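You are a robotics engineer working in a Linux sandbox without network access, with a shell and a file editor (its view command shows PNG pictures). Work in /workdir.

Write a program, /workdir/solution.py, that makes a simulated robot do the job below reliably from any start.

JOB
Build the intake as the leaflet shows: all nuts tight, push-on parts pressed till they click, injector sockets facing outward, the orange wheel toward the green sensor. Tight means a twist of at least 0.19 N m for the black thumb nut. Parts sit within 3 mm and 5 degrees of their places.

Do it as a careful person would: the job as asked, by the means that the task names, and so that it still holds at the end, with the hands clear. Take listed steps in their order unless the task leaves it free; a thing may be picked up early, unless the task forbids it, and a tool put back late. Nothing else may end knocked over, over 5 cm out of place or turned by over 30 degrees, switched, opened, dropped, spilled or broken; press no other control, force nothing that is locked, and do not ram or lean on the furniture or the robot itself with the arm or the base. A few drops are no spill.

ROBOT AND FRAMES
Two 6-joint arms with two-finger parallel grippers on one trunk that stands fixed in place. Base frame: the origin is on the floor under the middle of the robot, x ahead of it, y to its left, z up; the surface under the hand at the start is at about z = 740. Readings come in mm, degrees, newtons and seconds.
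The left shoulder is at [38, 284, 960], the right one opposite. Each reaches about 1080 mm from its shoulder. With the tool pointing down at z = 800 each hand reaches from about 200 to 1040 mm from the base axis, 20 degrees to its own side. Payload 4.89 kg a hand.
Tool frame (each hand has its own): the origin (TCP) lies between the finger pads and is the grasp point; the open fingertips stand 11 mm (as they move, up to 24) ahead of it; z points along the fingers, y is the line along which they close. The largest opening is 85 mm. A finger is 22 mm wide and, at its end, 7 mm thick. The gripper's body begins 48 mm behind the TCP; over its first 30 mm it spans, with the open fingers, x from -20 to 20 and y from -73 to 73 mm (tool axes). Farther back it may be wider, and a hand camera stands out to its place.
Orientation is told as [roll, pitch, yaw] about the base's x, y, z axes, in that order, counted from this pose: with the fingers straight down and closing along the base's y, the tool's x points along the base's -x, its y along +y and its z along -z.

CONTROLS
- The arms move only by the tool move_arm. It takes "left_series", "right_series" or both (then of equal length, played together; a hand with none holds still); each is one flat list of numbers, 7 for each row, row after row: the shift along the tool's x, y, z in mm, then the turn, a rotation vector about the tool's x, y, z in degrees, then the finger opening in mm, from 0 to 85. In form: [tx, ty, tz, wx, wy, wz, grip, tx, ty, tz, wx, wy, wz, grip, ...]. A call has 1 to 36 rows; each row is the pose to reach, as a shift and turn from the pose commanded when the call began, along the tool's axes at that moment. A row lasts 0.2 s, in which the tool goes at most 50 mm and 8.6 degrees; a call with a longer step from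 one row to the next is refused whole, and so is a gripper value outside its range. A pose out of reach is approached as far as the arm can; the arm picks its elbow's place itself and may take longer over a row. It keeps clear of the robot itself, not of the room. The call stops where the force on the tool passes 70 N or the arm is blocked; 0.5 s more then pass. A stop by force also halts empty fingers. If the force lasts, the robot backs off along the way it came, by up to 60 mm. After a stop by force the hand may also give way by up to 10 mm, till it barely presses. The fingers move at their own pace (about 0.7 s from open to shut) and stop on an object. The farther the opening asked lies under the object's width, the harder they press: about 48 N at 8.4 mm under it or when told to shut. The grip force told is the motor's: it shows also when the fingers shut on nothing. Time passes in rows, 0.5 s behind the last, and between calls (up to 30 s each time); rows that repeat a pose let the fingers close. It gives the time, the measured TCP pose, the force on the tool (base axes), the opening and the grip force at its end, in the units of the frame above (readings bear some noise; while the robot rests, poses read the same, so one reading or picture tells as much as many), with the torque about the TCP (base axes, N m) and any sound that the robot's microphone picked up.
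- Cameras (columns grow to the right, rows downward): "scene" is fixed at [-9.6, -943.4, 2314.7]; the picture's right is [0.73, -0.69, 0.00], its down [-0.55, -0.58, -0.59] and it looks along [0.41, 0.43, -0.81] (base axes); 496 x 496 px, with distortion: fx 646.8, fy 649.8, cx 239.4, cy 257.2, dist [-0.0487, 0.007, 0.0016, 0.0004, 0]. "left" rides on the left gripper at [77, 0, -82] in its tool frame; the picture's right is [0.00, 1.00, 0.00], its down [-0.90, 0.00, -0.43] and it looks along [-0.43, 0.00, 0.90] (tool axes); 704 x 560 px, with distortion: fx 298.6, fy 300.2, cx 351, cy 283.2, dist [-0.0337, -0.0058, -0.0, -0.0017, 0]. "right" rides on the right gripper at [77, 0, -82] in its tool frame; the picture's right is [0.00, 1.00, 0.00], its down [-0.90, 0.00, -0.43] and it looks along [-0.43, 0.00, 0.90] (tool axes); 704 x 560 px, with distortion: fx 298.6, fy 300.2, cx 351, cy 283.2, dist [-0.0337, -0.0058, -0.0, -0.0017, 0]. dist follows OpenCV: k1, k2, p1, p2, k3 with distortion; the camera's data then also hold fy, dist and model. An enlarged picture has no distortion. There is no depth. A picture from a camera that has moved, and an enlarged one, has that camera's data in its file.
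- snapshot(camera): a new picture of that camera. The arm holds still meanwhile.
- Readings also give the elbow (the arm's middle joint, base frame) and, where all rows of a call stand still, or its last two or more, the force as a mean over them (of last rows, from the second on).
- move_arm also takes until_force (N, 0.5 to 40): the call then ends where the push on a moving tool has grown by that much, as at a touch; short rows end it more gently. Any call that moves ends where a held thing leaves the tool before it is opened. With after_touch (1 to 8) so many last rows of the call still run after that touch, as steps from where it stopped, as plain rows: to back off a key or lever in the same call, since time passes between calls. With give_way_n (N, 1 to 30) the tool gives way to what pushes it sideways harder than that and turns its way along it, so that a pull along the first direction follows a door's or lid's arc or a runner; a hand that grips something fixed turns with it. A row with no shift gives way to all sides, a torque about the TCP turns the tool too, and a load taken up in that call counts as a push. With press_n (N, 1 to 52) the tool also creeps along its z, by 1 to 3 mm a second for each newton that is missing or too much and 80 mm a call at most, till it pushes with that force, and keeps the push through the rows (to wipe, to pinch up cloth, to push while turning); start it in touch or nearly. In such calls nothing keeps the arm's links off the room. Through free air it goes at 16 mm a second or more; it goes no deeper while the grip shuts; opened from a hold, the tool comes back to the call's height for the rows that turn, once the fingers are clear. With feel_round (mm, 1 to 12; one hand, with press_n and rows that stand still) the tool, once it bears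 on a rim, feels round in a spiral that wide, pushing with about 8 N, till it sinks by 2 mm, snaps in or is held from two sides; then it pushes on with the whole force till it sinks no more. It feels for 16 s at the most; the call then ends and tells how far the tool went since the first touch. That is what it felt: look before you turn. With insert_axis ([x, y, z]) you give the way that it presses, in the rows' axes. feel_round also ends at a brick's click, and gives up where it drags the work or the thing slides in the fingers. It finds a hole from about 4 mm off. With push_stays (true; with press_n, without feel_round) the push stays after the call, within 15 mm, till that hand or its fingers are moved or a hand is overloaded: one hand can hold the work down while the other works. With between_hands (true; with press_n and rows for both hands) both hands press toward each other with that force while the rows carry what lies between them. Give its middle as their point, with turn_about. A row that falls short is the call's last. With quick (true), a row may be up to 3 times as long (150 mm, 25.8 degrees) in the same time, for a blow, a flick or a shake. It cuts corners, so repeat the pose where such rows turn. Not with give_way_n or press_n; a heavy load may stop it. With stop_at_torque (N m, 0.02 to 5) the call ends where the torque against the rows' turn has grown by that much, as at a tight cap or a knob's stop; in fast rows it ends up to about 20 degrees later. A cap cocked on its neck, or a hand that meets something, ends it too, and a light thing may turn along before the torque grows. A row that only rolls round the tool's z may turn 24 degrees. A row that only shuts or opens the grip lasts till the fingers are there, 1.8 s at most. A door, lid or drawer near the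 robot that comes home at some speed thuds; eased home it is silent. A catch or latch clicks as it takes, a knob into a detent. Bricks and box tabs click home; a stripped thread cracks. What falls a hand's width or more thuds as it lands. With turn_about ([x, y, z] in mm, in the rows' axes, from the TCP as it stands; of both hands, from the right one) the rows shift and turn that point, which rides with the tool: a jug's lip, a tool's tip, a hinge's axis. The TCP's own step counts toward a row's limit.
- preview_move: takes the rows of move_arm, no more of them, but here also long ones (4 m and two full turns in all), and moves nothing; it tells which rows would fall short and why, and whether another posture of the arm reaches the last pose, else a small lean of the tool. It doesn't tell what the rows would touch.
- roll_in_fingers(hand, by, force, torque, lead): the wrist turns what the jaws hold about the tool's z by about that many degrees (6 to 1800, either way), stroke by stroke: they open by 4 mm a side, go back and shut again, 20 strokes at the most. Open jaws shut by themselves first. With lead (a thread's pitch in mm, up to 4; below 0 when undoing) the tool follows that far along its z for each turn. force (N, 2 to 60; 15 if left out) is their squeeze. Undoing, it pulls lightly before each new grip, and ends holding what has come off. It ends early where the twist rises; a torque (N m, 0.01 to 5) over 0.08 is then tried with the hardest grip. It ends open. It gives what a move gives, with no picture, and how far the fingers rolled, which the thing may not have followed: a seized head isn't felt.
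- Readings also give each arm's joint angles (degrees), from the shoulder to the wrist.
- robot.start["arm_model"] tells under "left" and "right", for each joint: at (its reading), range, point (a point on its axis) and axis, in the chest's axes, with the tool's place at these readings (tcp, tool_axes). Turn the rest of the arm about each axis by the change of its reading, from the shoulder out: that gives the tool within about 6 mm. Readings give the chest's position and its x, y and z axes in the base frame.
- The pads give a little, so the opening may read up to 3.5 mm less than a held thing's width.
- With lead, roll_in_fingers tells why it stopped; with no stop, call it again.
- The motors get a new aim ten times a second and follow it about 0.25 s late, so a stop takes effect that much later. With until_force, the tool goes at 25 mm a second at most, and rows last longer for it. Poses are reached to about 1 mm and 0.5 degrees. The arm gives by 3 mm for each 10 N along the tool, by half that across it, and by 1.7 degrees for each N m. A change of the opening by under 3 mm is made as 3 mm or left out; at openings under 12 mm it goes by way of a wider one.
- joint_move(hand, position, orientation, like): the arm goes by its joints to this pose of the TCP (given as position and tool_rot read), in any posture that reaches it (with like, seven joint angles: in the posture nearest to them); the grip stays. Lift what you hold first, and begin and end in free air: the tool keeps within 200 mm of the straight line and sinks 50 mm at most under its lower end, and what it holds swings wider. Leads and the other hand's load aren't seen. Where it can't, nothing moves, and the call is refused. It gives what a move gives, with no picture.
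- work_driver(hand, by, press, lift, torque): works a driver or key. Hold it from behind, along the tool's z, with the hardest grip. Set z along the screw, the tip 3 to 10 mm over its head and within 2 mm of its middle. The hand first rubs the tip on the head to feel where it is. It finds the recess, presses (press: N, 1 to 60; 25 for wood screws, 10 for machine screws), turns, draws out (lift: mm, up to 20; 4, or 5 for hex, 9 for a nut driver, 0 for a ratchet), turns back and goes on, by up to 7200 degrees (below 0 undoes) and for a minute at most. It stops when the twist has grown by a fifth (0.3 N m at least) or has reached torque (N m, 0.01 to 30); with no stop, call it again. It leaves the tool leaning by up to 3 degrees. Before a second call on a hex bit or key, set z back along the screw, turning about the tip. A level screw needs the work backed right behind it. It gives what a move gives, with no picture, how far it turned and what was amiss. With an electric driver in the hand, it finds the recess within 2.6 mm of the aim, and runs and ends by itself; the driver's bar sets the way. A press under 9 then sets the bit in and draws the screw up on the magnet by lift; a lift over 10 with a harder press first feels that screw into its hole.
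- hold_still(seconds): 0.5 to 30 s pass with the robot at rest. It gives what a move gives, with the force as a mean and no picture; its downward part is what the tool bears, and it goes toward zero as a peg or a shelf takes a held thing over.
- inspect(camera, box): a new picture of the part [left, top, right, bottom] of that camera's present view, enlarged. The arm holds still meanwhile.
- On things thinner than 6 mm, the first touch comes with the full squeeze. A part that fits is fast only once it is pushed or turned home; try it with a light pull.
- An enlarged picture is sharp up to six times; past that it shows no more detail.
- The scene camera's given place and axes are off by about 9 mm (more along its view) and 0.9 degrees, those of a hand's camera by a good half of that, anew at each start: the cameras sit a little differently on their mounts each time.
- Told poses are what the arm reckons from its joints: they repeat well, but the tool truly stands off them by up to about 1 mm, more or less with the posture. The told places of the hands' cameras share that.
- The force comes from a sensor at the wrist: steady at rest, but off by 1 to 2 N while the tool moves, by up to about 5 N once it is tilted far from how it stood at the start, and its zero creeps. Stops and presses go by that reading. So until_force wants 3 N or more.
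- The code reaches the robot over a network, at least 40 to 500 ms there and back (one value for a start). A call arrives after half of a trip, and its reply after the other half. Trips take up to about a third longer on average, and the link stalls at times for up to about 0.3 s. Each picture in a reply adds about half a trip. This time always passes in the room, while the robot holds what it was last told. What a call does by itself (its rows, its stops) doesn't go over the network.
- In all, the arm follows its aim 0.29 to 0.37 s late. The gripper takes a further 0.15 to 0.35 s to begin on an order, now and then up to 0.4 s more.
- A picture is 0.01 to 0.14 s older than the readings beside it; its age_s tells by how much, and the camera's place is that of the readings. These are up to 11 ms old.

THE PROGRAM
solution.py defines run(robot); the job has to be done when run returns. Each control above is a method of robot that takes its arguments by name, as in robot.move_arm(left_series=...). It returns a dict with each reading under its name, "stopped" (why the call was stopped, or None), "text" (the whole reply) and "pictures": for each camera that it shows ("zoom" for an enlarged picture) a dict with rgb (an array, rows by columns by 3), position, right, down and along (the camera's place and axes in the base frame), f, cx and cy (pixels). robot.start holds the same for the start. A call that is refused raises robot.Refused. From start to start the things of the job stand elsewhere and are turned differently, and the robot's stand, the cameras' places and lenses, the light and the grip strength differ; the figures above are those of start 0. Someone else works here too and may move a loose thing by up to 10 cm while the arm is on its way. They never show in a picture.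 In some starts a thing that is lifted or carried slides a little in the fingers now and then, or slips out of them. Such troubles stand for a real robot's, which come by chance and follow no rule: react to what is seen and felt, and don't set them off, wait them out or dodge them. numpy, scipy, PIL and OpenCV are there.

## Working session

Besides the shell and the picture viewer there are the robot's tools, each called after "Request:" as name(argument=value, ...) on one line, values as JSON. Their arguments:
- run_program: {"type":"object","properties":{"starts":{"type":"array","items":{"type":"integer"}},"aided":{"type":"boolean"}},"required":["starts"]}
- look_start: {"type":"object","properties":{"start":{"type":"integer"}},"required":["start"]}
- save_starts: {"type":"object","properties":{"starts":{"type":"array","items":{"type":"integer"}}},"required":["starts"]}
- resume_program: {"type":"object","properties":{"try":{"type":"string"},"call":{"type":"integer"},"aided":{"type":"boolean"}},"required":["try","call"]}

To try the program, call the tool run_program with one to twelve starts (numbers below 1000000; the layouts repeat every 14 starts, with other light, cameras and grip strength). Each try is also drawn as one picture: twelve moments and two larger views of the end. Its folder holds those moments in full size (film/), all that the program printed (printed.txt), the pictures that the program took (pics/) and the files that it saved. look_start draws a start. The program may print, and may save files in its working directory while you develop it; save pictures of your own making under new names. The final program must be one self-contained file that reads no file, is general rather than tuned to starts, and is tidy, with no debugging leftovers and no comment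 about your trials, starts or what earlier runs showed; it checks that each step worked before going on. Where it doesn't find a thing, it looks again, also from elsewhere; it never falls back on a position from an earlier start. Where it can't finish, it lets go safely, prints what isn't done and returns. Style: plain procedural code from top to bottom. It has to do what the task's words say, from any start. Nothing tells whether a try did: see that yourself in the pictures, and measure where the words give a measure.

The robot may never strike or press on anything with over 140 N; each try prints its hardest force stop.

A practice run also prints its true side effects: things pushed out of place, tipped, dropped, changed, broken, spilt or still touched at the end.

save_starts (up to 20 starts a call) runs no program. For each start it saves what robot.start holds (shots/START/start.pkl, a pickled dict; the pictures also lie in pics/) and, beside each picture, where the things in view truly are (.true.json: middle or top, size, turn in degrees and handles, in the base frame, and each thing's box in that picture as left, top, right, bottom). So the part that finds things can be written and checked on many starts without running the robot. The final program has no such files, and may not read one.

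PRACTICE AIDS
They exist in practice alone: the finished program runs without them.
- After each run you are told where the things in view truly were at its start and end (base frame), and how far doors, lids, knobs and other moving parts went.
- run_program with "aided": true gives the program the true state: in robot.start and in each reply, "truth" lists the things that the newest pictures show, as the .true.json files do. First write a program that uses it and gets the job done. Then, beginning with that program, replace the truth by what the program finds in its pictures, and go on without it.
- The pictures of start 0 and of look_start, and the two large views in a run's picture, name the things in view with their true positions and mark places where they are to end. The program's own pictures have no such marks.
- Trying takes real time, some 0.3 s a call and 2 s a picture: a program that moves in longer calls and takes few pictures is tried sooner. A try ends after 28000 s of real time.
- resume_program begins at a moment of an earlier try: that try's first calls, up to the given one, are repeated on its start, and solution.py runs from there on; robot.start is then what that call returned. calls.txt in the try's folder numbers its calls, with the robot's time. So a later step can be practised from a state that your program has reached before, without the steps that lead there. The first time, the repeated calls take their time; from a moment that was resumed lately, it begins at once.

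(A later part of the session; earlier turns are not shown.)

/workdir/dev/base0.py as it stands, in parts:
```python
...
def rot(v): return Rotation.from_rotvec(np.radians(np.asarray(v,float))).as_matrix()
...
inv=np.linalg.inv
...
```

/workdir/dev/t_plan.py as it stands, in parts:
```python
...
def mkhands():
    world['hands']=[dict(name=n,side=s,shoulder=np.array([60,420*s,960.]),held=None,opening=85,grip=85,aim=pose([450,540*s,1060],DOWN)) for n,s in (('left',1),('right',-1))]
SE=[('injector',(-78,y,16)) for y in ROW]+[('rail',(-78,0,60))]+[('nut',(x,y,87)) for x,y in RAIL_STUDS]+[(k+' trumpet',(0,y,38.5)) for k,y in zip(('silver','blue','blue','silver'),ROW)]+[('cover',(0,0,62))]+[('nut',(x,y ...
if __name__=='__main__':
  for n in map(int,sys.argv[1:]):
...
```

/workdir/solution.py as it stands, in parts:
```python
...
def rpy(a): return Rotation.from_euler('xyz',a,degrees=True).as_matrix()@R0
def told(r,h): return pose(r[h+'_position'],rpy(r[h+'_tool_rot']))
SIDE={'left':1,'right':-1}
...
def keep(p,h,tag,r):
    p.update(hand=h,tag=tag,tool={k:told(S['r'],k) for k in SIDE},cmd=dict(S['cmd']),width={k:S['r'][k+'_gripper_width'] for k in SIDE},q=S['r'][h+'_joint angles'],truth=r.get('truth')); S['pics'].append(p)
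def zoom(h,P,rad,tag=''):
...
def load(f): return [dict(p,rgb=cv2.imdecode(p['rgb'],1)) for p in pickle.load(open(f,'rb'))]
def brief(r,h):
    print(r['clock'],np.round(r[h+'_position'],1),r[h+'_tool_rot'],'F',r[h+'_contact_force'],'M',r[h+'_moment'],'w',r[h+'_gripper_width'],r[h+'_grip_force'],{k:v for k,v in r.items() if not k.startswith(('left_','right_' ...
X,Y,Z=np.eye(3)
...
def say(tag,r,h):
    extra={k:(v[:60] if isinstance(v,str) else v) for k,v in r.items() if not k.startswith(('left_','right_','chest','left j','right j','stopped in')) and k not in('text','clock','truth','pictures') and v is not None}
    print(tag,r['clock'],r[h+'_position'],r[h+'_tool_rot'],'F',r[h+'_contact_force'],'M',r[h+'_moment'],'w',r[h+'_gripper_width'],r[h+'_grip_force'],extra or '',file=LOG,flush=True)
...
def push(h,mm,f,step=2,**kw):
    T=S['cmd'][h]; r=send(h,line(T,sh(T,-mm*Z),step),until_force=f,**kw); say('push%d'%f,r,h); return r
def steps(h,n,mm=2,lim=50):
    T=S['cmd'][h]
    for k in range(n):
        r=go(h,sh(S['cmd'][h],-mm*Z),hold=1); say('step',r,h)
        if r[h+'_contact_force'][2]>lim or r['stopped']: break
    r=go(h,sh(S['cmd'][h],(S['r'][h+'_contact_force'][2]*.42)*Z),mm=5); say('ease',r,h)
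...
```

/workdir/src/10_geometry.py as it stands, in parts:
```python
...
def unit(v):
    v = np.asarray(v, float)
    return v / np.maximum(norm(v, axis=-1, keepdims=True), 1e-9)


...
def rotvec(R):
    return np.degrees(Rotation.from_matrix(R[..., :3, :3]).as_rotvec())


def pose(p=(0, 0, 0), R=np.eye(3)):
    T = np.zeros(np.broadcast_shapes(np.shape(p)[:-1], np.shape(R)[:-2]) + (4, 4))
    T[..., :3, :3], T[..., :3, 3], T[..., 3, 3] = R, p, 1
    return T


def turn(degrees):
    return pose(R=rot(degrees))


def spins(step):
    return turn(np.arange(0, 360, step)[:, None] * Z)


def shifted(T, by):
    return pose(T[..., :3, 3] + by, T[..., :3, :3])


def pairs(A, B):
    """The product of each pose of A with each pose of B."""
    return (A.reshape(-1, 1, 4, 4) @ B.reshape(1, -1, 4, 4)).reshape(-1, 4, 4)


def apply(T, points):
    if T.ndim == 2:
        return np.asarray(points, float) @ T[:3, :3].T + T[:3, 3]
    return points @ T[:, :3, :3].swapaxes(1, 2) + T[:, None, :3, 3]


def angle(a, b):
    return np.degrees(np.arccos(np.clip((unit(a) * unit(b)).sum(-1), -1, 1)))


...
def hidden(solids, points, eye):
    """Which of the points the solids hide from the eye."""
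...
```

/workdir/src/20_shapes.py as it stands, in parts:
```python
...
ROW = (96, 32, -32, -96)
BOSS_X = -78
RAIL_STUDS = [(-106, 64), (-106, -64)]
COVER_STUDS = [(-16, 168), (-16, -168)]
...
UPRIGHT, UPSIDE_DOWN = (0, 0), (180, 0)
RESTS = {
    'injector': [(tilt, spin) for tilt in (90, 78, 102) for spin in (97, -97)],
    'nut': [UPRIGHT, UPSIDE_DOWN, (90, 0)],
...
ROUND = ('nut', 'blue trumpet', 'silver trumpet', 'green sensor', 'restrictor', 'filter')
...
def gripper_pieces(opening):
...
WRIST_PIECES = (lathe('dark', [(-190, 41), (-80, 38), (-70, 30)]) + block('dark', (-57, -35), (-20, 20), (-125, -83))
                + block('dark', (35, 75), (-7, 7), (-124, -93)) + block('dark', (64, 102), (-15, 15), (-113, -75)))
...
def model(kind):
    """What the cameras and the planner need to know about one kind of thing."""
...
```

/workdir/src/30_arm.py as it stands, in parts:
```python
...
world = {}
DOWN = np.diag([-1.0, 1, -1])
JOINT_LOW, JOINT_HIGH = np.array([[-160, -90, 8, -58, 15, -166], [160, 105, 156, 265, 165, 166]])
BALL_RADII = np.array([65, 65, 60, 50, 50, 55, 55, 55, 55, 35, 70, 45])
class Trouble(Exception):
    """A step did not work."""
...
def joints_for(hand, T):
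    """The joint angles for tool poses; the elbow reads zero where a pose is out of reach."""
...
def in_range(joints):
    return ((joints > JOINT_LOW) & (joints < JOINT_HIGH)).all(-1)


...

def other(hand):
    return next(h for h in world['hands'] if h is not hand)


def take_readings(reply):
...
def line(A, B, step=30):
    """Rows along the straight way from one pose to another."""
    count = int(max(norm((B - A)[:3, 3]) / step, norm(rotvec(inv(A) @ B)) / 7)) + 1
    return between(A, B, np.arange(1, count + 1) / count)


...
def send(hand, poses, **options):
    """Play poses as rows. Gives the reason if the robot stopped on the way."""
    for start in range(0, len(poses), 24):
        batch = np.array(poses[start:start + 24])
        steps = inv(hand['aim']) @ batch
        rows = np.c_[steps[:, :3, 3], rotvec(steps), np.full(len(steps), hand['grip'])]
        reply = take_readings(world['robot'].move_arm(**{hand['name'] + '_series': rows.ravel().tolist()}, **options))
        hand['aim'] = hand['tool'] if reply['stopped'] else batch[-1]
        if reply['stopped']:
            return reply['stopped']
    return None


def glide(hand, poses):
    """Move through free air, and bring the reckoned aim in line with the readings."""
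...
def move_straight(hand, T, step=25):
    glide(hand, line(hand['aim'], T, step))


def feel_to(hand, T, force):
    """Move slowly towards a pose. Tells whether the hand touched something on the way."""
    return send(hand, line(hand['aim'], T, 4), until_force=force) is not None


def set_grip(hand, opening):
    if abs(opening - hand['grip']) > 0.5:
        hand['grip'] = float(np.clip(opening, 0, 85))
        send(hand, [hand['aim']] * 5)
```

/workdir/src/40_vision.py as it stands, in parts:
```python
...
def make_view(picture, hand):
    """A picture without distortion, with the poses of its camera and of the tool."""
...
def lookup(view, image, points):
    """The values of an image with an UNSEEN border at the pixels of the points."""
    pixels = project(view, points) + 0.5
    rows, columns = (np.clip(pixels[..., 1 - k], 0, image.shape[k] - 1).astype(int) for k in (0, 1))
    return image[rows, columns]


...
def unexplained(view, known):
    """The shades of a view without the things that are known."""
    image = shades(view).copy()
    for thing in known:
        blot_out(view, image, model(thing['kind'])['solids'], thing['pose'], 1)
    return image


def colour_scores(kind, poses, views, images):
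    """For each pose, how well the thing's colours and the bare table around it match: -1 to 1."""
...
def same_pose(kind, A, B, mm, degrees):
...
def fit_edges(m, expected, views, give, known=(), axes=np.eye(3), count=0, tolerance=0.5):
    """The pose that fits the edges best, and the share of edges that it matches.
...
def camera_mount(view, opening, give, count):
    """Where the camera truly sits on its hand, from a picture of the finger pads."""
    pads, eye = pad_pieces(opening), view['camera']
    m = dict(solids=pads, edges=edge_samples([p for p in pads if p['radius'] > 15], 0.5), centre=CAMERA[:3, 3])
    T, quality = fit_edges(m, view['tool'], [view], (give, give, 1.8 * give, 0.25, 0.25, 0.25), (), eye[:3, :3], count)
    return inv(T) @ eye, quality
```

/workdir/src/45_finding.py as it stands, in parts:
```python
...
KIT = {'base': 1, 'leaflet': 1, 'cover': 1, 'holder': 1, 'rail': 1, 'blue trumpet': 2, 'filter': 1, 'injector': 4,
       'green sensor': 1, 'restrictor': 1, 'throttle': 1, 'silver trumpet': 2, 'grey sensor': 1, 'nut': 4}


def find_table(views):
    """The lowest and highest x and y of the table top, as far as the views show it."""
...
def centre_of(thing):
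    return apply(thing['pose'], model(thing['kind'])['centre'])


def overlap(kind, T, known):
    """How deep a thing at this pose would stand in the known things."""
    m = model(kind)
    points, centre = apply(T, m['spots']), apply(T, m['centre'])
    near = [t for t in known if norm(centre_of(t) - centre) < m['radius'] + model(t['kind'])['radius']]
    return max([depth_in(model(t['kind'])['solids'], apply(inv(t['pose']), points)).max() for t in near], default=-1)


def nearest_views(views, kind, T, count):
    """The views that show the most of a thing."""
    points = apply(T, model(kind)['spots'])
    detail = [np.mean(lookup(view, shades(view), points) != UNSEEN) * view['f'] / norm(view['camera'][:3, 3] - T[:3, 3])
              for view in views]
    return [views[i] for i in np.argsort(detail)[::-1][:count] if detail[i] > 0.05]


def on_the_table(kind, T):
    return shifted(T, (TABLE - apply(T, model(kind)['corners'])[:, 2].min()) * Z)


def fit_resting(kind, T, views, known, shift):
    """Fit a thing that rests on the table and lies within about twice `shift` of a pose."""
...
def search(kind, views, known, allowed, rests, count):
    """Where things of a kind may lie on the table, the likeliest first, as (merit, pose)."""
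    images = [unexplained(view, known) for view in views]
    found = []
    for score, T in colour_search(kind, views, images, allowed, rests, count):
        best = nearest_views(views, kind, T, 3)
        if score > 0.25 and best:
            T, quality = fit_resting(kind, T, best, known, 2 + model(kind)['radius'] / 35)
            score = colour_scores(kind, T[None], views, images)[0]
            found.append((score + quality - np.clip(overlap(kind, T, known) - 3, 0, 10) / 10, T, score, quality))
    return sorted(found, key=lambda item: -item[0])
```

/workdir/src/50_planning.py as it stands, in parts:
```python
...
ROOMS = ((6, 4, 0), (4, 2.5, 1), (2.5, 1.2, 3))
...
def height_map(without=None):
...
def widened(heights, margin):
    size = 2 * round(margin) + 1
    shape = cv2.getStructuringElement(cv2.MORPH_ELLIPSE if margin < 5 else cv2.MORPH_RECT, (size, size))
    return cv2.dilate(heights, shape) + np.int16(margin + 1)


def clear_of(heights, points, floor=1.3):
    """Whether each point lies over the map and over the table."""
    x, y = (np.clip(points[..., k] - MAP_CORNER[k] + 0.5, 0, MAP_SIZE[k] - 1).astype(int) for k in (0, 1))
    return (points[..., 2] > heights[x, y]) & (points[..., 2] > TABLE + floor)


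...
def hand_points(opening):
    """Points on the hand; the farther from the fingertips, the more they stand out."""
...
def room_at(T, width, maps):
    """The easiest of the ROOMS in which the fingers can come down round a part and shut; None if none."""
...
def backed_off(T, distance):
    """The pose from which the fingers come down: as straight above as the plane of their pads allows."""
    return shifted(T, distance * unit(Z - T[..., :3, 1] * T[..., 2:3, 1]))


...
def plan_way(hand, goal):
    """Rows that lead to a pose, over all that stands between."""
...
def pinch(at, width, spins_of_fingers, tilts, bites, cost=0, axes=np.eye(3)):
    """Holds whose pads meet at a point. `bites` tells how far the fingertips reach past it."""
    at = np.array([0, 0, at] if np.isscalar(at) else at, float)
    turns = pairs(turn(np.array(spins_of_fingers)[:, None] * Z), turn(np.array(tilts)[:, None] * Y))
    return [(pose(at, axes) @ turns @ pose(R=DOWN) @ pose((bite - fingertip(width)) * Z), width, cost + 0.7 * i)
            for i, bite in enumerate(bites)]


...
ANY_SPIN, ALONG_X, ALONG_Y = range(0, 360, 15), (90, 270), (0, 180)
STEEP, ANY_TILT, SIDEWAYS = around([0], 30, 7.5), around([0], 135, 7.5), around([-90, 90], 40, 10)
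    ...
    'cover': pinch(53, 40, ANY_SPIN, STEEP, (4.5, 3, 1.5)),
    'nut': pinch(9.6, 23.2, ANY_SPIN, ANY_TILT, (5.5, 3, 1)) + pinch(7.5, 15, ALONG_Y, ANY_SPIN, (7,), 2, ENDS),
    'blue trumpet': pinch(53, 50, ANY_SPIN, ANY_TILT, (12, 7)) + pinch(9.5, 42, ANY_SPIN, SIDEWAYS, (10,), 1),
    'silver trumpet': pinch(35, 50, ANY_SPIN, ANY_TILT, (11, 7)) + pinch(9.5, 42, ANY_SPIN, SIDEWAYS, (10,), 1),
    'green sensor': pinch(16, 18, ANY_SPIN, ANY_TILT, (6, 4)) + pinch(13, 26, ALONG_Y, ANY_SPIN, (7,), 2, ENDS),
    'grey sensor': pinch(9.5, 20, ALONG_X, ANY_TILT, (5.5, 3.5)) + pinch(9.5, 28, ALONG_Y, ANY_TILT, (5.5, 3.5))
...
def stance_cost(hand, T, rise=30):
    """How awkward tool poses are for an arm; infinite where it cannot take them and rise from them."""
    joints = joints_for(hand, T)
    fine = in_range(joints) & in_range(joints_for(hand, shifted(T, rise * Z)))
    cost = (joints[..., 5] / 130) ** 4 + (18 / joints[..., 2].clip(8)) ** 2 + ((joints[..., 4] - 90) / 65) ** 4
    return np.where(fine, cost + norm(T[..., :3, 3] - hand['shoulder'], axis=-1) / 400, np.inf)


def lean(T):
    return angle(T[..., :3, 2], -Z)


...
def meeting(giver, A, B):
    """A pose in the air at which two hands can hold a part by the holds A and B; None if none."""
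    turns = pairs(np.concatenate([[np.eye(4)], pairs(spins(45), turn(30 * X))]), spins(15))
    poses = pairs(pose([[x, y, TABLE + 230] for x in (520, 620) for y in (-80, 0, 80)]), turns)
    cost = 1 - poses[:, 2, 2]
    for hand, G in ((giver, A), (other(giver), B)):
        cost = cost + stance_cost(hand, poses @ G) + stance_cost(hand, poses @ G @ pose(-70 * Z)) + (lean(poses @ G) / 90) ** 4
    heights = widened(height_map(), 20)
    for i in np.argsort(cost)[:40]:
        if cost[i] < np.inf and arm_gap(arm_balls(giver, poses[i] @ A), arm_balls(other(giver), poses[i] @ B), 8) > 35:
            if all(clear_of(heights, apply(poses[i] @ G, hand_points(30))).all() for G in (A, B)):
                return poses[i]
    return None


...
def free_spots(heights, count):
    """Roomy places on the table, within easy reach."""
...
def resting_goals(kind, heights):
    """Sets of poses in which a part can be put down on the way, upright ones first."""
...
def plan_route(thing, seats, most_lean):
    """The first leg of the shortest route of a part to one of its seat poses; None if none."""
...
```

```bash
cd /workdir
python - <<'E'
s=open('src/50_planning.py').read()
s=s.replace("'nut': pinch(9.6, 23.2, ANY_SPIN, ANY_TILT, (5.5, 3, 1))","'nut': pinch(9.6, 23.2, ANY_SPIN, ANY_TILT + [-4.5, -3.5, -2.5, 2.5, 3.5, 4.5], (5.5, 3, 1))\n   ")
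s=s.replace("'green sensor': pinch(16, 18, ANY_SPIN, ANY_TILT, (6, 4)) +","'green sensor': pinch(16, 18, ANY_SPIN, ANY_TILT, (6, 4)) + pinch(4, 19, ANY_SPIN, SIDEWAYS, (6, 4), 1.5)\n    +")
s=s.replace("""def other(hand)""","""def other(hand)""")
s=s.replace("stance_cost(hand, poses @ G @ pose(-70 * Z))","stance_cost(hand, poses @ G @ pose(-110 * Z))")
open('src/50_planning.py','w').write(s)
s=open('src/30_arm.py').read()
s=s.replace("-58, 15, -166], [160, 105, 156, 265, 165, 166]","-58, 15, -170], [160, 105, 156, 265, 165, 170]")
s=s.replace("""        if reply['stopped']:
            return reply['stopped']
""","""        if hand['held'] and hand['opening'] < hand['width'] - 6:
            raise Trouble(f'the {hand["held"]["kind"]} slipped out')
        if reply['stopped']:
            return reply['stopped']
""")
open('src/30_arm.py','w').write(s)
s=open('src/20_shapes.py').read()
s=s.replace("for spin in (97, -97)],","for spin in (97, -97)] + [UPRIGHT],")
open('src/20_shapes.py','w').write(s)
s=open('src/45_finding.py').read()
s=s.replace("-item[0])\n","-item[0])\n") 
open('src/45_finding.py','w').write(s)
E
cat > src/55_looking.py <<'E'
# ---------------------------------------------------------------- looking around

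def travel(hand, goal):
    rows = plan_way(hand, goal)
    if rows is None:
        raise Trouble(f'the {hand["name"]} arm has no free way')
    glide(hand, rows)


def park(hand):
    goal = pose([440, 560 * hand['side'], TABLE + 330], DOWN)
    if norm((goal - hand['aim'])[:3, 3]) > 20:
        travel(hand, goal)


def take_view(hand, point=None, radius=0):
    """A picture from a hand's camera: all of it, or enlarged round a point."""
    if point is None:
        picture = world['robot'].snapshot(camera=hand['name'])['pictures'][hand['name']]
    else:
        lens, (x, y, z) = hand['lens'], apply(inv(hand['tool'] @ hand['mount']), point)
        size = np.array(lens['rgb'].shape[1::-1])
        half = size / size[1] * np.clip(lens['f'] * radius / max(z, 1), size[1] / 12, size[1] / 2)
        middle = np.clip(lens['f'] * np.array([x, y]) / max(z, 1) + [lens['cx'], lens['cy']], half, size - half)
        box = [int(v) for v in (*(middle - half), *(middle + half))]
        picture = world['robot'].inspect(camera=hand['name'], box=box)['pictures']['zoom']
    view, second = make_view(picture, hand), other(hand)
    view['grippers'] = [(gripper_pieces(round(min(85, hand['opening']))), view['tool']),
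                        (gripper_pieces(round(min(85, second['opening']))) + WRIST_PIECES, second['tool'])]
    return view


def calibrate(hand):
    """Find the camera's true place on the hand, at a narrow and at a wide opening of the fingers."""
    for _ in range(3):
        hand['mount'], qualities = CAMERA, []
        for opening, give, count in ((20, 4.5, 20000), (85, 0.4, 0)):
            set_grip(hand, opening)
            view = take_view(hand, apply(hand['tool'], 5 * Z), 50)
            hand['mount'], quality = camera_mount(dict(view, grippers=[]), min(85, hand['opening']), give, count)
            qualities.append(quality)
        if min(qualities) > 0.62:
            break
        move_straight(hand, shifted(hand['aim'], 40 * X))


def others(thing):
    return [t for t in world['things'] if t is not thing and not t.get('hand')]


def go_and_see(hands, points, distance, near=None):
    """Bring a camera to where it has the points in plain sight, if it can close to a tool pose. Gives the hand."""
    middle = points.mean(0)
    turns = pairs(np.concatenate([[np.eye(4)], pairs(spins(45), turn([[20, 0, 0], [35, 0, 0]]))]), spins(30) @ pose(R=DOWN))
    rays = apply(CAMERA, distance * unit([[0, 0, 1], [0, -0.4, 1]]))
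    poses = pose(middle) @ pairs(turns, pose(-rays))
    cost = 3 + (angle((poses @ CAMERA)[:, :3, 3] - middle, Z) / 25) ** 2 + (lean(poses) / 30) ** 2
    if near is not None:
        close = np.array([shifted(near @ pose(-back * Z), up * Z) for back in (55, 85) for up in (10, 40)])
        cost = np.r_[np.arange(4) / 4, cost + norm(rotvec(inv(near) @ poses), axis=1) / 60]
        poses = np.concatenate([close, poses])
    heights, choices = widened(height_map(), 12), []
    for hand in hands:
        costs = cost + stance_cost(hand, poses, 0)
        free = [i for i in np.argsort(costs)[:150] if costs[i] < np.inf
                and clear_of(heights, apply(poses[i], hand_points(round(hand['grip']))), 8).all()]
        for i in free[:25]:
            eye = (poses[i] @ CAMERA)[:3, 3]
            covered = np.any([hidden(model(t['kind'])['solids'], apply(inv(t['pose']), points), apply(inv(t['pose']), eye))
                              for t in others(None) if norm(centre_of(t) - middle) > 8] + [points[:, 2] < 0], axis=0)
            choices.append((costs[i] + 15 * covered.mean(), hand, poses[i]))
    for _, hand, T in sorted(choices, key=lambda choice: choice[0])[:8]:
        park(other(hand))
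        rows = plan_way(hand, T)
        if rows:
            glide(hand, rows)
            return hand
    return None


def overview():
    """Pictures of the whole table from above."""
    views = []
    for hand in world['hands']:
        park(other(hand))
        set_grip(hand, 85)
        for x, y in ((520, 130), (780, 130), (800, 480), (520, 480)):
            travel(hand, pose([x, y * hand['side'], TABLE + 310], DOWN))
            views.append(take_view(hand))
    return views


def views_of(places, distance=230):
    views = []
    for place in places:
        hand = go_and_see(world['hands'], place + np.array([[0, -40, 0], [0, 0, 0], [0, 40, 0]]), distance)
        views += [take_view(hand)] if hand else []
    return views


def missing(kind):
    return KIT[kind] - sum(thing['kind'] == kind for thing in world['things'])


def add_things(kinds, views, rests=slice(None), allowed=on_table):
    """Search the views for the things of these kinds that are still missing."""
    for kind in filter(missing, kinds):
        for merit, T, *_ in search(kind, views, others(None), allowed, model(kind)['rests'][rests], 3 * missing(kind) + 2):
            if missing(kind) and merit > LEAST_MERIT.get(kind, 0.8) and overlap(kind, T, others(None)) < 5:
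                if not any(same_pose(kind, T, t['pose'], 16, 181) for t in world['things'] if t['kind'] == kind):
                    world['things'].append(dict(kind=kind, pose=T, loose=kind != 'base'))


def thing_of(kind):
    return next((thing for thing in world['things'] if thing['kind'] == kind), None)


def survey():
    """Find the table and all that lies on it; what the base hides is seen from behind it."""
    views = overview()
    world['table'] = find_table(views)
    add_things(list(KIT)[:5], views, slice(1))
    base = thing_of('base')
    if not base:
        raise Trouble('the base is not to be seen')
    views += views_of(apply(base['pose'], [[65, y, 5] for y in (140, 0, -140)]))
    base['pose'] = fit_resting('base', base['pose'], nearest_views(views, 'base', base['pose'], 4), others(base), 3)[0]
    for kind in KIT:
        add_things([kind], views, slice({'injector': 6, 'grey sensor': 2}.get(kind, 1)))
    add_things(KIT, views)


def look_for(kind):
    """Search again for a missing part: where it was last, all over the table, then closer and from other sides."""
    (x0, y0), (x1, y1) = world['table']
    last = [world['last seen'].pop(kind)] if kind in world['last seen'] else []
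    rounds = [[np.r_[place[:2], TABLE]] for place in last] + [None]
    rounds += [[np.array([x, y, TABLE]) for y in np.linspace(y0 + 150, y1 - 150, 5)] for x in (x0 + 480, x0 + 290, x0 + 100)]
    wanted = missing(kind)
    for places in rounds:
        add_things([kind], overview() if places is None else views_of(places, 280))
        if missing(kind) < wanted:
            break


def forget(thing):
    world['things'] = [t for t in world['things'] if t is not thing]
    world['last seen'][thing['kind']] = centre_of(thing)


def find_again(thing, views, reach, rests=slice(None)):
    """Search for a thing near the place where it was. Tells whether it is there."""
    kind, centre = thing['kind'], centre_of(thing)
    found = search(kind, views, others(thing), lambda p: norm((p - centre)[:, :2], axis=1) < reach, model(kind)['rests'][rests], 4)
    if found and found[0][0] > LEAST_MERIT.get(kind, 0.8):
        thing['pose'] = found[0][1]
        return True
    return False


def note_changes(view):
    """Follow the loose things that are no longer where a picture should show them."""
    for thing in [t for t in others(None) if t['loose'] and t['kind'] != 'leaflet']:
        image = unexplained(view, others(thing))
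        seen = np.mean(lookup(view, image, apply(thing['pose'], model(thing['kind'])['spots'])) != UNSEEN)
        if seen > 0.8 and norm(centre_of(thing) - view['camera'][:3, 3]) < 380:
            poses = shifted(thing['pose'], np.array(list(itertools.product((-3, 0, 3), (-3, 0, 3), (0,)))))
            if colour_scores(thing['kind'], poses, [view], [image]).max() < 0.05 and not find_again(thing, [view], 130):
                forget(thing)


def examine(thing, hands, near=None):
    """Go and measure a loose thing from close by."""
    kind, m = thing['kind'], model(thing['kind'])
    for _ in range(3):
        before = centre_of(thing)
        hand = go_and_see(hands, apply(thing['pose'], m['spots'][:30]), 150 + m['radius'] / 2, near)
        if not hand:
            raise Trouble(f'no camera gets near the {kind}')
        wide = take_view(hand)
        note_changes(wide)
        if not any(t is thing for t in world['things']):
            raise Trouble(f'the {kind} is gone')
        if norm(centre_of(thing) - before) < 25:
            views = [take_view(hand, centre_of(thing), m['radius'] + 22), wide][:1 + (m['radius'] > 60)]
            if find_again(thing, views, 18):
                thing['pose'] = fit_resting(kind, thing['pose'], views, others(thing), 1)[0]
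                return
            if not find_again(thing, [wide], 130):
                break
        near = None
    forget(thing)
    raise Trouble(f'the {kind} is not where it seemed to be')
E
cat > src/60_handling.py <<'E'
# ---------------------------------------------------------------- handling the parts

# For each part: how far over its seat it may first touch, and the hardest push that it gets.
ENTRY = {'injector': (10, 55), 'rail': (12, 60), 'nut': (7, 0), 'blue trumpet': (8.5, 15), 'silver trumpet': (8.5, 15),
         'cover': (11, 20), 'grey sensor': (8, 55), 'green sensor': (8, 55), 'restrictor': (10, 55), 'throttle': (9, 55),
         'filter': (10, 55)}
NUDGES = [(0, 0), (0, 0), (1.2, 0), (-1.2, 0), (0, 1.2), (0, -1.2), (2.4, 0), (-2.4, 0)]


def held_pose(hand):
    return hand['tool'] @ hand['hold']


def grasp(hand, thing, T, width):
    """Come down on a part with the open fingers and shut them on it."""
    start = hand['aim']
    if not feel_to(hand, T, 8) or norm((hand['tool'] - T)[:3, 3]) < 2:
        opening, error = hand['grip'], inv(hand['tool']) @ T
        set_grip(hand, 0)
        if abs(hand['opening'] + 1 - width) < 4:
            hold = pose(error[:3, 3] * [1, 0, 1], rot(rotvec(error) * Y)) @ inv(T) @ thing['pose']
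            hand.update(held=thing, hold=hold, width=hand['opening'])
            thing['hand'] = hand['name']
            return
        set_grip(hand, opening)
    move_straight(hand, start)
    raise Trouble(f'the fingers missed the {thing["kind"]}')


def pick_up(thing, leg):
    hand, T = leg['hand'], thing['pose'] @ leg['hold']
    park(other(hand))
    set_grip(hand, leg['width'] + 2 * leg['pick_room'][0])
    travel(hand, backed_off(T, 22))
    grasp(hand, thing, T, leg['width'])
    move_straight(hand, backed_off(T, 25), 12)


def let_go(hand, gap):
    """Open the fingers and lift them off the part."""
    thing, hand['held'] = hand['held'], None
    thing.update(pose=held_pose(hand), hand=None)
    set_grip(hand, hand['width'] + 1 + 2 * gap)
    move_straight(hand, backed_off(hand['aim'], 28), 12)


def look_at_held(hand):
    """Measure how the part lies in the fingers; it may have slid or swung between the pads. Gives the pictures."""
    kind = hand['held']['kind']
    m = model(kind)
    views = [take_view(hand, apply(held_pose(hand), m['centre'] * 0.6), m['radius'] + 18)]
    tool, fits = views[0]['tool'], []
    spin = 0.3 if kind in ROUND or kind in ('rail', 'grey sensor') else 2
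    for give, count in (((0.8, 0.25, 0.6, 0.3, 1, spin), 300), ((2.5, 0.3, 5, 0.5, 7, spin), 12000)):
        fits.append(fit_edges(m, tool @ hand['hold'], views, give, (), tool[:3, :3], count))
    T, quality = fits[1] if fits[1][1] > fits[0][1] + 0.1 else fits[0]
    if quality > 0.25:
        hand['hold'] = inv(tool) @ T
    return views


def put_down(hand, goal, gap):
    """Set the held part on the table."""
    travel(hand, shifted(goal, 25 * Z) @ inv(hand['hold']))
    look_at_held(hand)
    T = goal @ inv(hand['hold'])
    move_straight(hand, shifted(T, 12 * Z))
    if not feel_to(hand, shifted(T, -8 * Z), 4):
        raise Trouble('the table was not felt')
    thing = hand['held']
    let_go(hand, gap)
    thing['pose'] = on_the_table(thing['kind'], thing['pose'])


def hand_over(giver, leg):
    """Pass the held part to the other hand."""
    taker, thing = leg['hand'], giver['held']
    m = model(thing['kind'])
    place = meeting(giver, inv(giver['hold']), leg['hold'])
    if place is None:
        raise Trouble('the hands cannot meet')
    travel(giver, place @ inv(giver['hold']))
    look_at_held(giver)
    set_grip(taker, leg['width'] + 11)
    travel(taker, held_pose(giver) @ leg['hold'] @ pose(-110 * Z))
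    move_straight(taker, held_pose(giver) @ leg['hold'] @ pose(-38 * Z))
    view = take_view(taker, apply(held_pose(giver), m['centre']), m['radius'] + 15)
    thing['pose'], quality = fit_edges(m, held_pose(giver), [view], (1.2, 1.2, 0.8, 1, 1, 3), (), taker['tool'][:3, :3], 3000)
    T = thing['pose'] @ leg['hold']
    try:
        move_straight(taker, T @ pose(-30 * Z))
        grasp(taker, thing, T, leg['width'])
    except Trouble:
        move_straight(taker, T @ pose(-110 * Z))
        raise
    giver['held'] = None
    set_grip(giver, giver['width'] + 10)
    move_straight(giver, giver['aim'] @ pose(-110 * Z))
    park(giver)


def line_up(hand, support, place, first):
    """Bring the held part over its place on the support, by sight. Gives the seat's pose as this arm finds it."""
    thing, seat = hand['held'], support['pose'] @ place
    above = (ENTRY[thing['kind']][0] + 10) * Z
    for again in range(3):
        T = shifted(seat, above) @ inv(hand['hold'])
        if not in_range(joints_for(hand, T)) or lean(T) > 35:
            raise Trouble(f'the {thing["kind"]} has swung too far in the fingers')
        (travel if first and not again else move_straight)(hand, T)
        views = look_at_held(hand) + [take_view(hand)]
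        known = others(support) + [dict(thing, pose=views[0]['tool'] @ hand['hold'])]
        found, quality = fit_edges(model(support['kind']), support['pose'], views[::-1], (1.2, 1.2, 0.7, 0.2, 0.2, 0.3), known, count=300)
        seat = (found if quality > 0.2 else support['pose']) @ place
        if same_pose(thing['kind'], shifted(seat, above), held_pose(hand), 3, 3):
            break
    return seat


def press(hand, seat, rest, force):
    """Push down step by step, yielding sideways, till the part is home or the force is reached. Gives its height."""
    for _ in range(30):
        push, height = hand['force'] - rest, (held_pose(hand) - seat)[2, 3]
        if push[2] > force or height < 0.7 and push[2] > min(force, 18) or height < -4:
            break
        step = np.r_[np.clip(0.13 * push[:2], -1, 1), -np.clip((force + 2 - push[2]) / 2, 1, 3)]
        if send(hand, [shifted(hand['aim'], step)] * 2):
            break
    height = (held_pose(hand) - seat)[2, 3]
    send(hand, line(hand['aim'], shifted(hand['tool'], -0.5 * Z), 6))
    return height


def start_thread(hand):
    """Give the nut its first turn under a light push. Tells whether it then holds against a pull."""
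    room = min(200, JOINT_HIGH[5] - 5 + hand['side'] * -joints_for(hand, hand['aim'])[5])
    start = shifted(hand['aim'], -1.5 * Z)
    send(hand, [start @ pose(a / 360 * Z, rot(a * Z)) for a in np.linspace(0, room, 14)])
    turned = hand['aim']
    caught = feel_to(hand, shifted(turned, 7 * Z), 7)
    if caught:
        send(hand, line(hand['aim'], shifted(turned, 1.5 * Z)))
    return caught


def tighten(hand):
    """Run the nut down its stud. Tells whether it came tight."""
    thing, hand['held'] = hand['held'], None
    for _ in range(5):
        reply = take_readings(world['robot'].roll_in_fingers(hand=hand['name'], by=1080, lead=1.0, torque=NUT_TORQUE))
        hand.update(aim=hand['tool'], grip=hand['opening'])
        if reply['stopped']:
            break
    thing.update(pose=held_pose(hand), hand=None)
    move_straight(hand, shifted(hand['aim'], 28 * Z), 12)
    return 'torque asked' in (reply['stopped'] or '')


def insert(hand, support, place, gap):
    """Put the held part in its place, make it fast and let go of it."""
    kind = hand['held']['kind']
    entry, force = ENTRY[kind]
    for attempt, nudge in enumerate(NUDGES):
        seat = line_up(hand, support, place, attempt == 0)
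        T = seat @ inv(hand['hold'])
        T = shifted(T, T[:3, :2] @ nudge * [1, 1, 0])
        move_straight(hand, shifted(T, (entry + 4) * Z))
        rest = hand['force']
        feel_to(hand, shifted(T, -4 * Z), 4)
        if kind == 'nut' and start_thread(hand):
            if not tighten(hand):
                raise Trouble('the nut did not come tight')
            return seat
        if kind != 'nut' and press(hand, seat, rest, force) < 2:
            let_go(hand, gap)
            return seat
        move_straight(hand, shifted(hand['aim'], 12 * Z), 4)
    raise Trouble(f'the {kind} does not go in')


def check_seated(hand, thing, seat):
    """Look whether a part that has been let go sits in its place."""
    kind, m = thing['kind'], model(thing['kind'])
    view = take_view(hand, apply(seat, m['centre']), m['radius'] + 18)
    T, quality = fit_edges(m, seat, [view], (0.5, 0.5, 3, 1, 1, 2 if m['radius'] < 60 else 0.4), others(thing), count=1500)
    thing['pose'] = T
    if quality < 0.25 or not same_pose(kind, T, seat, 2.8, 4.5):
        raise Trouble(f'the {kind} does not sit right')
    thing.update(pose=shifted(T, (seat - T)[2, 3] * Z) if kind == 'cover' else seat, loose=False)


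def lay_aside(hand):
    """Put the held part down at a free spot, as it rests or else as it is held."""
    kind, heights = hand['held']['kind'], height_map()
    maps = [widened(heights, room[1]) for room in ROOMS]
    as_held = on_the_table(kind, pose(R=held_pose(hand)[:3, :3]) @ pose(-model(kind)['centre']))
    fallback = [pose(spot * [1, 1, 0]) @ spins(30) @ as_held for spot, _ in free_spots(heights, 6)]
    for goals in itertools.chain(resting_goals(kind, heights), fallback):
        T = goals @ inv(hand['hold'])
        cost = stance_cost(hand, T) + np.where(lean(T) < 63, lean(T) / 30, np.inf)
        for i in np.argsort(cost)[:4]:
            if cost[i] < np.inf and room_at(T[i], hand['width'], maps):
                return put_down(hand, goals[i], 5)
    raise Trouble(f'there is no room for the {kind}')


def recover():
    """After trouble: give up parts that have slipped out, and put down those still held."""
    for hand in world['hands']:
        hand['aim'] = hand['tool']
        if hand['held'] and hand['opening'] < hand['width'] - 6:
            thing, hand['held'] = hand['held'], None
            thing['pose'] = held_pose(hand)
            forget(thing)
            set_grip(hand, 40)
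    for hand in world['hands']:
        if hand['held']:
            park(other(hand))
            lay_aside(hand)
E
cat > src/70_job.py <<'E'
# ---------------------------------------------------------------- the job

# The leaflet's steps: the part, the thing that carries it, and its place there.
STEPS = ([('injector', 'base', (BOSS_X, y, 16)) for y in ROW] + [('rail', 'base', (BOSS_X, 0, 60))]
         + [('nut', 'base', (x, y, 87)) for x, y in RAIL_STUDS]
         + [(colour + ' trumpet', 'base', (0, y, 38.5)) for colour, y in zip(('silver', 'blue', 'blue', 'silver'), ROW)]
         + [('cover', 'base', (0, 0, 62))] + [('nut', 'base', (x, y, 66)) for x, y in COVER_STUDS]
         + [('grey sensor', 'cover', (0, 82, 45)), ('green sensor', 'cover', (0, -82, 45)),
            ('restrictor', 'cover', (0, 0, 48)), ('throttle', 'cover', (0, 0, 101)), ('filter', 'cover', (0, 0, 128))])


def route_for(thing, seats):
    limits = (1, 5) if thing['kind'] == 'nut' else (17, 32)
    return next(filter(None, (plan_route(thing, seats, limit) for limit in limits)), None)


def choose(kind, seats):
    """A loose part of a kind, and the first leg of its route if there is one."""
    if not any(t['kind'] == kind and t['loose'] for t in world['things']):
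        look_for(kind)
    choices = [(thing, route_for(thing, seats)) for thing in world['things'] if thing['kind'] == kind and thing['loose']]
    if not choices:
        raise Trouble(f'no {kind} is to be seen')
    return min(choices, key=lambda c: 5 * c[0].get('tries', 0) + (c[1]['cost'] + 10 * (not c[1]['last']) if c[1] else 100))


def fetch(kind, seats):
    """Take a part in hand in a way that suits its seat. Gives the leg that leads there."""
    thing, leg = choose(kind, seats)
    thing['tries'] = thing.get('tries', 0) + 1
    for _ in range(6):
        if leg:
            set_grip(leg['hand'], leg['width'] + 2 * leg['pick_room'][0])
        examine(thing, [leg['hand']] if leg else world['hands'], thing['pose'] @ leg['hold'] if leg else None)
        looked_with, leg = leg and leg['hand'], route_for(thing, seats)
        if not leg:
            break
        if leg['hand'] is looked_with:
            pick_up(thing, leg)
            if 'second' in leg:
                hand_over(leg['hand'], leg['second'])
            if leg['last']:
                return leg.get('second', leg)
            put_down(leg['hand'], leg['goal'], leg['room'][0])
            leg = route_for(thing, seats)
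    raise Trouble(f'the {kind} cannot be taken from where it lies')


def do_step(kind, carrier, at):
    support = thing_of(carrier)
    seats = support['pose'] @ pose(at) @ spins(15 if kind in ROUND else 180 if kind == 'grey sensor' else 360)
    leg = fetch(kind, seats)
    hand = leg['hand']
    thing = hand['held']
    seat = insert(hand, support, inv(support['pose']) @ leg['goal'], leg['room'][0])
    check_seated(hand, thing, seat)


def keep_trying(action, *arguments):
    """Do something, starting afresh after trouble. Tells whether it got done."""
    for _ in range(8):
        try:
            recover()
            action(*arguments)
            return True
        except (Trouble, world['robot'].Refused) as trouble:
            print('Trouble:', trouble)
    return False


def get_ready():
    for hand in world['hands']:
        calibrate(hand)
    survey()


def clear_hands():
    for hand in world['hands']:
        park(hand)


def set_up(robot):
    world.update({'robot': robot, 'things': [], 'last seen': {}, 'wood': np.log([200, 165, 115], dtype=np.float32)})
    world['hands'] = [dict(name=name, side=side, shoulder=np.array([60, 420 * side, 960]), mount=CAMERA, held=None,
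                           grip=85, lens=robot.start['pictures'][name]) for name, side in (('left', 1), ('right', -1))]
    take_readings(robot.start)


def run(robot):
    cv2.setNumThreads(1)
    set_up(robot)
    left_to_do = list(STEPS)
    if keep_trying(get_ready):
        while left_to_do and keep_trying(do_step, *left_to_do[0]):
            left_to_do.pop(0)
    keep_trying(clear_hands)
    print('Not done: ' + ', '.join(step[0] for step in left_to_do) if left_to_do else 'The intake is built.')
E
python - <<'E'
s=open('/workdir/src/45_finding.py').read()
s=s.replace("'grey sensor': 1, 'nut': 4}\n","'grey sensor': 1, 'nut': 4}\nLEAST_MERIT = {'base': 0.75, 'leaflet': 0.6, 'injector': 0.55, 'throttle': 0.7}\n")
open('/workdir/src/45_finding.py','w').write(s)
s=open('/workdir/src/60_handling.py').read()
s=s.replace("NUDGES = ","NUT_TORQUE = 0.3\nNUDGES = ")
open('/workdir/src/60_handling.py','w').write(s)
exec(open('/workdir/dev/t_plan.py').read().split("if __name__")[0]); mkhands()
for h in world['hands']:
    T=pose([600,100*h['side'],900],DOWN); print(h['name'],joints_for(h,T)[5],joints_for(h,T@turn(20*Z))[5])
E
grep -n "roll" runs/010_start0/log.txt runs/011_start0/log.txt | cut -c1-330 | head -5; python -c "
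import numpy,scipy; print(numpy.__version__,scipy.__version__); numpy.show_config()" | grep -i -E "^[0-9]|openblas" | head -4
```

```text
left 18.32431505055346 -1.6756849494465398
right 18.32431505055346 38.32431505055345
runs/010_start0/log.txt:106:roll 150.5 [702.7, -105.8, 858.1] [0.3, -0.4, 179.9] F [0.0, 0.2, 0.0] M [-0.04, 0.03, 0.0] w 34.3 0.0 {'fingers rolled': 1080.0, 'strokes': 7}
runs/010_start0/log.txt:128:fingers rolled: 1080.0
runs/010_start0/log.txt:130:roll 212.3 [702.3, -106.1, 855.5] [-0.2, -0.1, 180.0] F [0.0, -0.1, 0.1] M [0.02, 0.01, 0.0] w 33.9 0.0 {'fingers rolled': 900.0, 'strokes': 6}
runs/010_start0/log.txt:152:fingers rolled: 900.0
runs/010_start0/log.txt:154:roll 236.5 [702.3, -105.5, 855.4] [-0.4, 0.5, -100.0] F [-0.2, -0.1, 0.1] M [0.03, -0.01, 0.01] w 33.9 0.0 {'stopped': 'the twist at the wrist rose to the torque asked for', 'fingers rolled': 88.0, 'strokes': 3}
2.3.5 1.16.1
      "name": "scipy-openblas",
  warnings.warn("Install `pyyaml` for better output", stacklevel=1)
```

```bash
cd /workdir; python - <<'E'
s=open('/workdir/src/60_handling.py').read()
s=s.replace("room = min(200, JOINT_HIGH[5] - 5 + hand['side'] * -joints_for(hand, hand['aim'])[5])","room = min(170, JOINT_HIGH[5] - 5 + hand['side'] * joints_for(hand, hand['aim'])[5])").replace("np.linspace(0, room, 14)","np.linspace(0, room, 23)")
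open('/workdir/src/60_handling.py','w').write(s)
E
cat > dev/hooks.py <<'E'

# ================= DEV HOOKS
import time as _time, pickle as _pk, os as _os, traceback as _tb, resource as _rs
np.set_printoptions(precision=1, suppress=True, linewidth=200)
_D = dict(n=0, clock=0, depth=0, step=0, stack=[], nv=0)
_LOG = open('log.txt', 'w'); _VF = open('views.pkl', 'wb')
def _log(*a): print('%4d %6.1f' % (_D['n'], _D['clock']), ' ' * _D['depth'], *a, file=_LOG, flush=True)
class _Rob:
    def __init__(s, r): s.r = r; s.start = r.start; s.Refused = r.Refused
    def __getattr__(s, name):
        def f(**k):
            try: r = getattr(s.r, name)(**k)
            except Exception as e: _log('REFUSED', name, e); raise
            _D['n'] += 1; _D['clock'] = r.get('clock', _D['clock'])
            ex = {a: b for a, b in r.items() if not a.startswith(('left_', 'right_', 'chest', 'stopped in')) and a not in ('text', 'clock', 'truth', 'pictures') and b is not None}
            if ex and not (len(ex) == 1 and 'until_force' in k and 'push' in str(ex.get('stopped'))): _log('REPLY', name, ex)
            _D['reply'] = r
            if 'press' in _D['stack'] or 'start_thread' in _D['stack'] or name == 'roll_in_fingers':
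                h = _D['hand']; n = h['name']; T = pose(r[n + '_position'], Rotation.from_euler('xyz', r[n + '_tool_rot'], degrees=True).as_matrix() @ DOWN) @ h['hold']
                _log('  .', (T - _D['seat'])[:3, 3], 'F', np.array(r[n + '_contact_force']), 'M', r[n + '_moment'], 'w', r[n + '_gripper_width'])
            return r
        return f
def _brief(x):
    if isinstance(x, dict): return x.get('name') or (x.get('kind') and '%s%s' % (x['kind'], centre_of(x).round())) or ('hold' in x and 'leg[%s w%.0f %s last=%s%s cost%.1f]' % (x['hand']['name'], x['width'], x['pick_room'], x.get('last'), ' H' * ('second' in x), x['cost'])) or 'dict'
    if isinstance(x, np.ndarray): return str(x[:3, 3]) + 'l%.0f' % lean(x) if x.shape == (4, 4) else str(x) if x.size < 4 else 'arr'
    if isinstance(x, (list, tuple)): return '(' + ','.join(map(_brief, x)) + ')' if len(x) < 4 else 'n%d' % len(x)
    return '%.2f' % x if isinstance(x, float) else str(x)[:30]
def _wrap(name):
    g = globals()[name]
    def f(*a, **k):
        _log(name, *map(_brief, a)); _D['depth'] += 1; _D['stack'].append(name)
        if name == 'line_up': _D['hand'] = a[0]
        try:
            r = g(*a, **k)
            if name == 'line_up': _D['seat'] = r
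            if r is not None and name not in ('look_at_held', 'overview', 'views_of', 'go_and_see', 'line_up', 'insert'): _log('->', _brief(r))
            if name == 'grasp': _log('width', a[0]['opening'], 'lean %.0f' % lean(a[2]))
            return r
        except Trouble as e:
            if not getattr(e, 'seen', 0): e.seen = 1; _log('TROUBLE', e)
            raise
        finally: _D['depth'] -= 1; _D['stack'].pop()
    globals()[name] = f
for _n in 'calibrate survey look_for forget find_again examine grasp put_down hand_over line_up press start_thread tighten insert check_seated lay_aside route_for look_at_held'.split():
    if _n in globals(): _wrap(_n)
for _n in globals().get('_MORE', '').split(): _wrap(_n)
def _things(): return [{k: v for k, v in t.items() if k not in ('patches', 'drawn')} for t in world['things']]
_take = take_view
def take_view(hand, *a, **k):
    v = _take(hand, *a, **k); v['id'] = _D['n']; o = other(hand)
    _pk.dump(dict(id=v['id'], rgb=cv2.imencode('.jpg', v['rgb'], [1, 93, cv2.IMWRITE_JPEG_SAMPLING_FACTOR, cv2.IMWRITE_JPEG_SAMPLING_FACTOR_444])[1], f=v['f'], centre=v['centre'], camera=v['camera'], tool=v['tool'], opening=hand['opening'], other=(o['opening'], o['tool']),
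                  things=_things(), stack=list(_D['stack']), hold=hand.get('hold'), held=hand['held'] and hand['held']['kind'], table=world.get('table'), wood=world['wood'], truth=_D['reply'].get('truth'), step=_D['step']), _VF); _VF.flush()
    return v
_fit = fit_edges
def fit_edges(m, expected, views, give, *a, **k):
    T, q = _fit(m, expected, views, give, *a, **k); top = _D['stack'][-1] if _D['stack'] else ''
    if top not in ('survey', 'find_again', 'look_for') and '_search' not in _D['stack'] and views:
        kind = next((n for n in PIECES if model(n) is m), 'pads'); R = views[0]['tool'][:3, :3] if top in ('look_at_held', 'hand_over') else np.eye(3)
        _log('fit', kind, 'v', [v.get('id') for v in views], 'q%.2f' % q, (apply(T, m['centre']) - apply(expected, m['centre'])) @ R, rotvec(T @ inv(expected)) @ R)
        _pk.dump(dict(fit=kind, ids=[v.get('id') for v in views], T=T, expected=expected, q=q, top=top, give=give), _VF)
    return T, q
_search = search
def search(kind, *a, **k):
    _D['stack'].append('_search')
    try: r = _search(kind, *a, **k)
    finally: _D['stack'].pop()
    _log('search', kind, [v.get('id') for v in a[0]][-2:], ' '.join('%.2f(%.2f)@%.0f,%.0f' % (x[0], x[2] if len(x) > 2 else 0, *apply(x[1], model(kind)['centre'])[:2]) for x in r[:6])); return r
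_do = do_step
def do_step(*a):
    i = _D['step'] = STEPS.index(a); _log('=== STEP', i, a[0], 'cpu %.0f' % _time.process_time())
    if not _os.path.exists('ck%d.pkl' % i):
        _pk.dump(dict(n=_D['n'], things=_things(), table=world['table'], wood=world['wood'], hands=[{k: v for k, v in h.items() if k not in ('lens',)} | dict(lens={k: (v if k != 'rgb' else np.zeros(v.shape[:2] + (0,))) for k, v in h['lens'].items()}) for h in world['hands']]), open('ck%d.pkl' % i, 'wb'))
    if i > _STOP: raise SystemError('stop')
    return _do(*a)
_run = run
def run(robot):
    global set_up, get_ready
    rob = _Rob(robot); steps = list(STEPS)
    if _RESUME:
        c = _pk.load(open('/workdir/runs/%s/ck%d.pkl' % _RESUME, 'rb')); _D['n'] = c['n']
        def set_up(r): world.update({'robot': r, 'last seen': {}}, **{k: c[k] for k in ('things', 'table', 'wood', 'hands')}); STEPS[:] = steps[_RESUME[1]:]
        def get_ready(): STEPS[:] = steps
    try: _run(rob)
    except SystemError: pass
    except Exception: _log(_tb.format_exc()); print(_tb.format_exc()[-700:])
    _log('END cpu %.0f rss %d' % (_time.process_time(), _rs.getrusage(0).ru_maxrss / 1024))
E
cat > build.sh <<'E'
#!/bin/bash
# usage: build.sh final | build.sh [stop_after_step] [run_folder step]
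cd /workdir
python - "$@" <<'P'
import sys,glob,pickle
s='\n\n'.join(open(f).read() for f in sorted(glob.glob('src/*.py'))); a=sys.argv[1:]
if a[:1]!=['final']:
    res=(a[1],int(a[2])) if len(a)>2 else None
    s+='\n_STOP=%s; _RESUME=%r\n'%(a[0] if a else 99,res)+open('dev/hooks.py').read()
    if res: print('resume at call',pickle.load(open('runs/%s/ck%d.pkl'%res,'rb'))['n'])
open('solution.py','w').write(s); compile(s,'s','exec'); print(s.count('\n'),'lines')
P
E
chmod +x build.sh; ./build.sh 4; sed -i "s/    take_readings(robot.start)/    take_readings(robot.start)\n    for hand in world['hands']:\n        hand['aim'] = hand['tool']/" src/70_job.py; ./build.sh 4
python -m pyflakes solution.py 2>&1 | head; df -h /workdir | tail -1
```

```text
1726 lines
1728 lines
python3.13: No module named pyflakes
/dev/vda        252G  2.1G   80G   3% /
```

Request:
run_program(starts=[0])

```text
start 0: the program ran to its end; ended at 433 s after 225 calls; force stops 0; side effects: none; picture: runs/013_start0/film.png
truly, at the start (base frame, mm): red fuel rail middle [731.0, 72.0, 754.0], turned 174.0 degrees; carbon plenum cover middle [572.0, -169.0, 769.0], turned -86.0 degrees; short silver trumpet middle [592.0, -531.0, 758.0], turned -136.0 degrees; long blue trumpet middle [890.0, -217.0, 767.0], turned 80.0 degrees; long blue trumpet middle [785.0, -599.0, 767.0], turned 171.0 degrees; short silver trumpet middle [729.0, -381.0, 758.0], turned 158.0 degrees; fuel injector middle [807.0, 349.0, 748.0], turned 69.0 degrees; fuel injector middle [626.0, 191.0, 748.0], turned -109.0 degrees; fuel injector middle [948.0, 189.0, 748.0], turned -108.0 degrees; fuel injector middle [665.0, -113.0, 750.0], turned 148.0 degrees; black thumb nut middle [535.0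, 140.0, 747.0], turned -81.0 degrees; black thumb nut middle [723.0, 295.0, 747.0], turned -29.0 degrees; black thumb nut middle [795.0, 252.0, 747.0], turned 17.0 degrees; black thumb nut middle [600.0, 318.0, 747.0], turned -80.0 degrees; grey pressure sensor middle [588.0, -404.0, 750.0], turned -29.0 degrees; green temperature sensor middle [736.0, -658.0, 749.0], turned 163.0 degrees
truly, at the end (base frame, mm): red fuel rail middle [716.0, -178.0, 813.0], turned -90.0 degrees; carbon plenum cover middle [572.0, -169.0, 769.0], turned -86.0 degrees; short silver trumpet middle [592.0, -531.0, 758.0], turned -136.0 degrees; long blue trumpet middle [890.0, -217.0, 767.0], turned 80.0 degrees; long blue trumpet middle [785.0, -599.0, 767.0], turned 171.0 degrees; short silver trumpet middle [729.0, -381.0, 758.0], turned 158.0 degrees; fuel injector middle [725.0, -74.0, 782.0], turned -89.0 degrees; fuel injector middle [725.0, -266.0, 782.0], turned -89.0 degrees; fuel injector middle [725.0, -202.0, 782.0], turned -90.0 degrees; fuel injector middle [725.0, -138.0, 782.0], turned -89.0 degrees; black thumb nut middle [535.0, 140.0, 747.0], turned -81.0 degrees; black thumb nut middle [723.0, 295.0, 747.0], turned -29.0 degrees; black thumb nut middle [795.0, 252.0, 747.0], turned 17.0 degrees; black thumb nut middle [600.0, 318.0, 747.0], turned -80.0 degrees; grey pressure sensor middle [588.0, -404.0, 750.0], turned -29.0 degrees; green temperature sensor middle [736.0, -658.0, 749.0], turned 163.0 degrees
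Trouble: the injector slipped out
```

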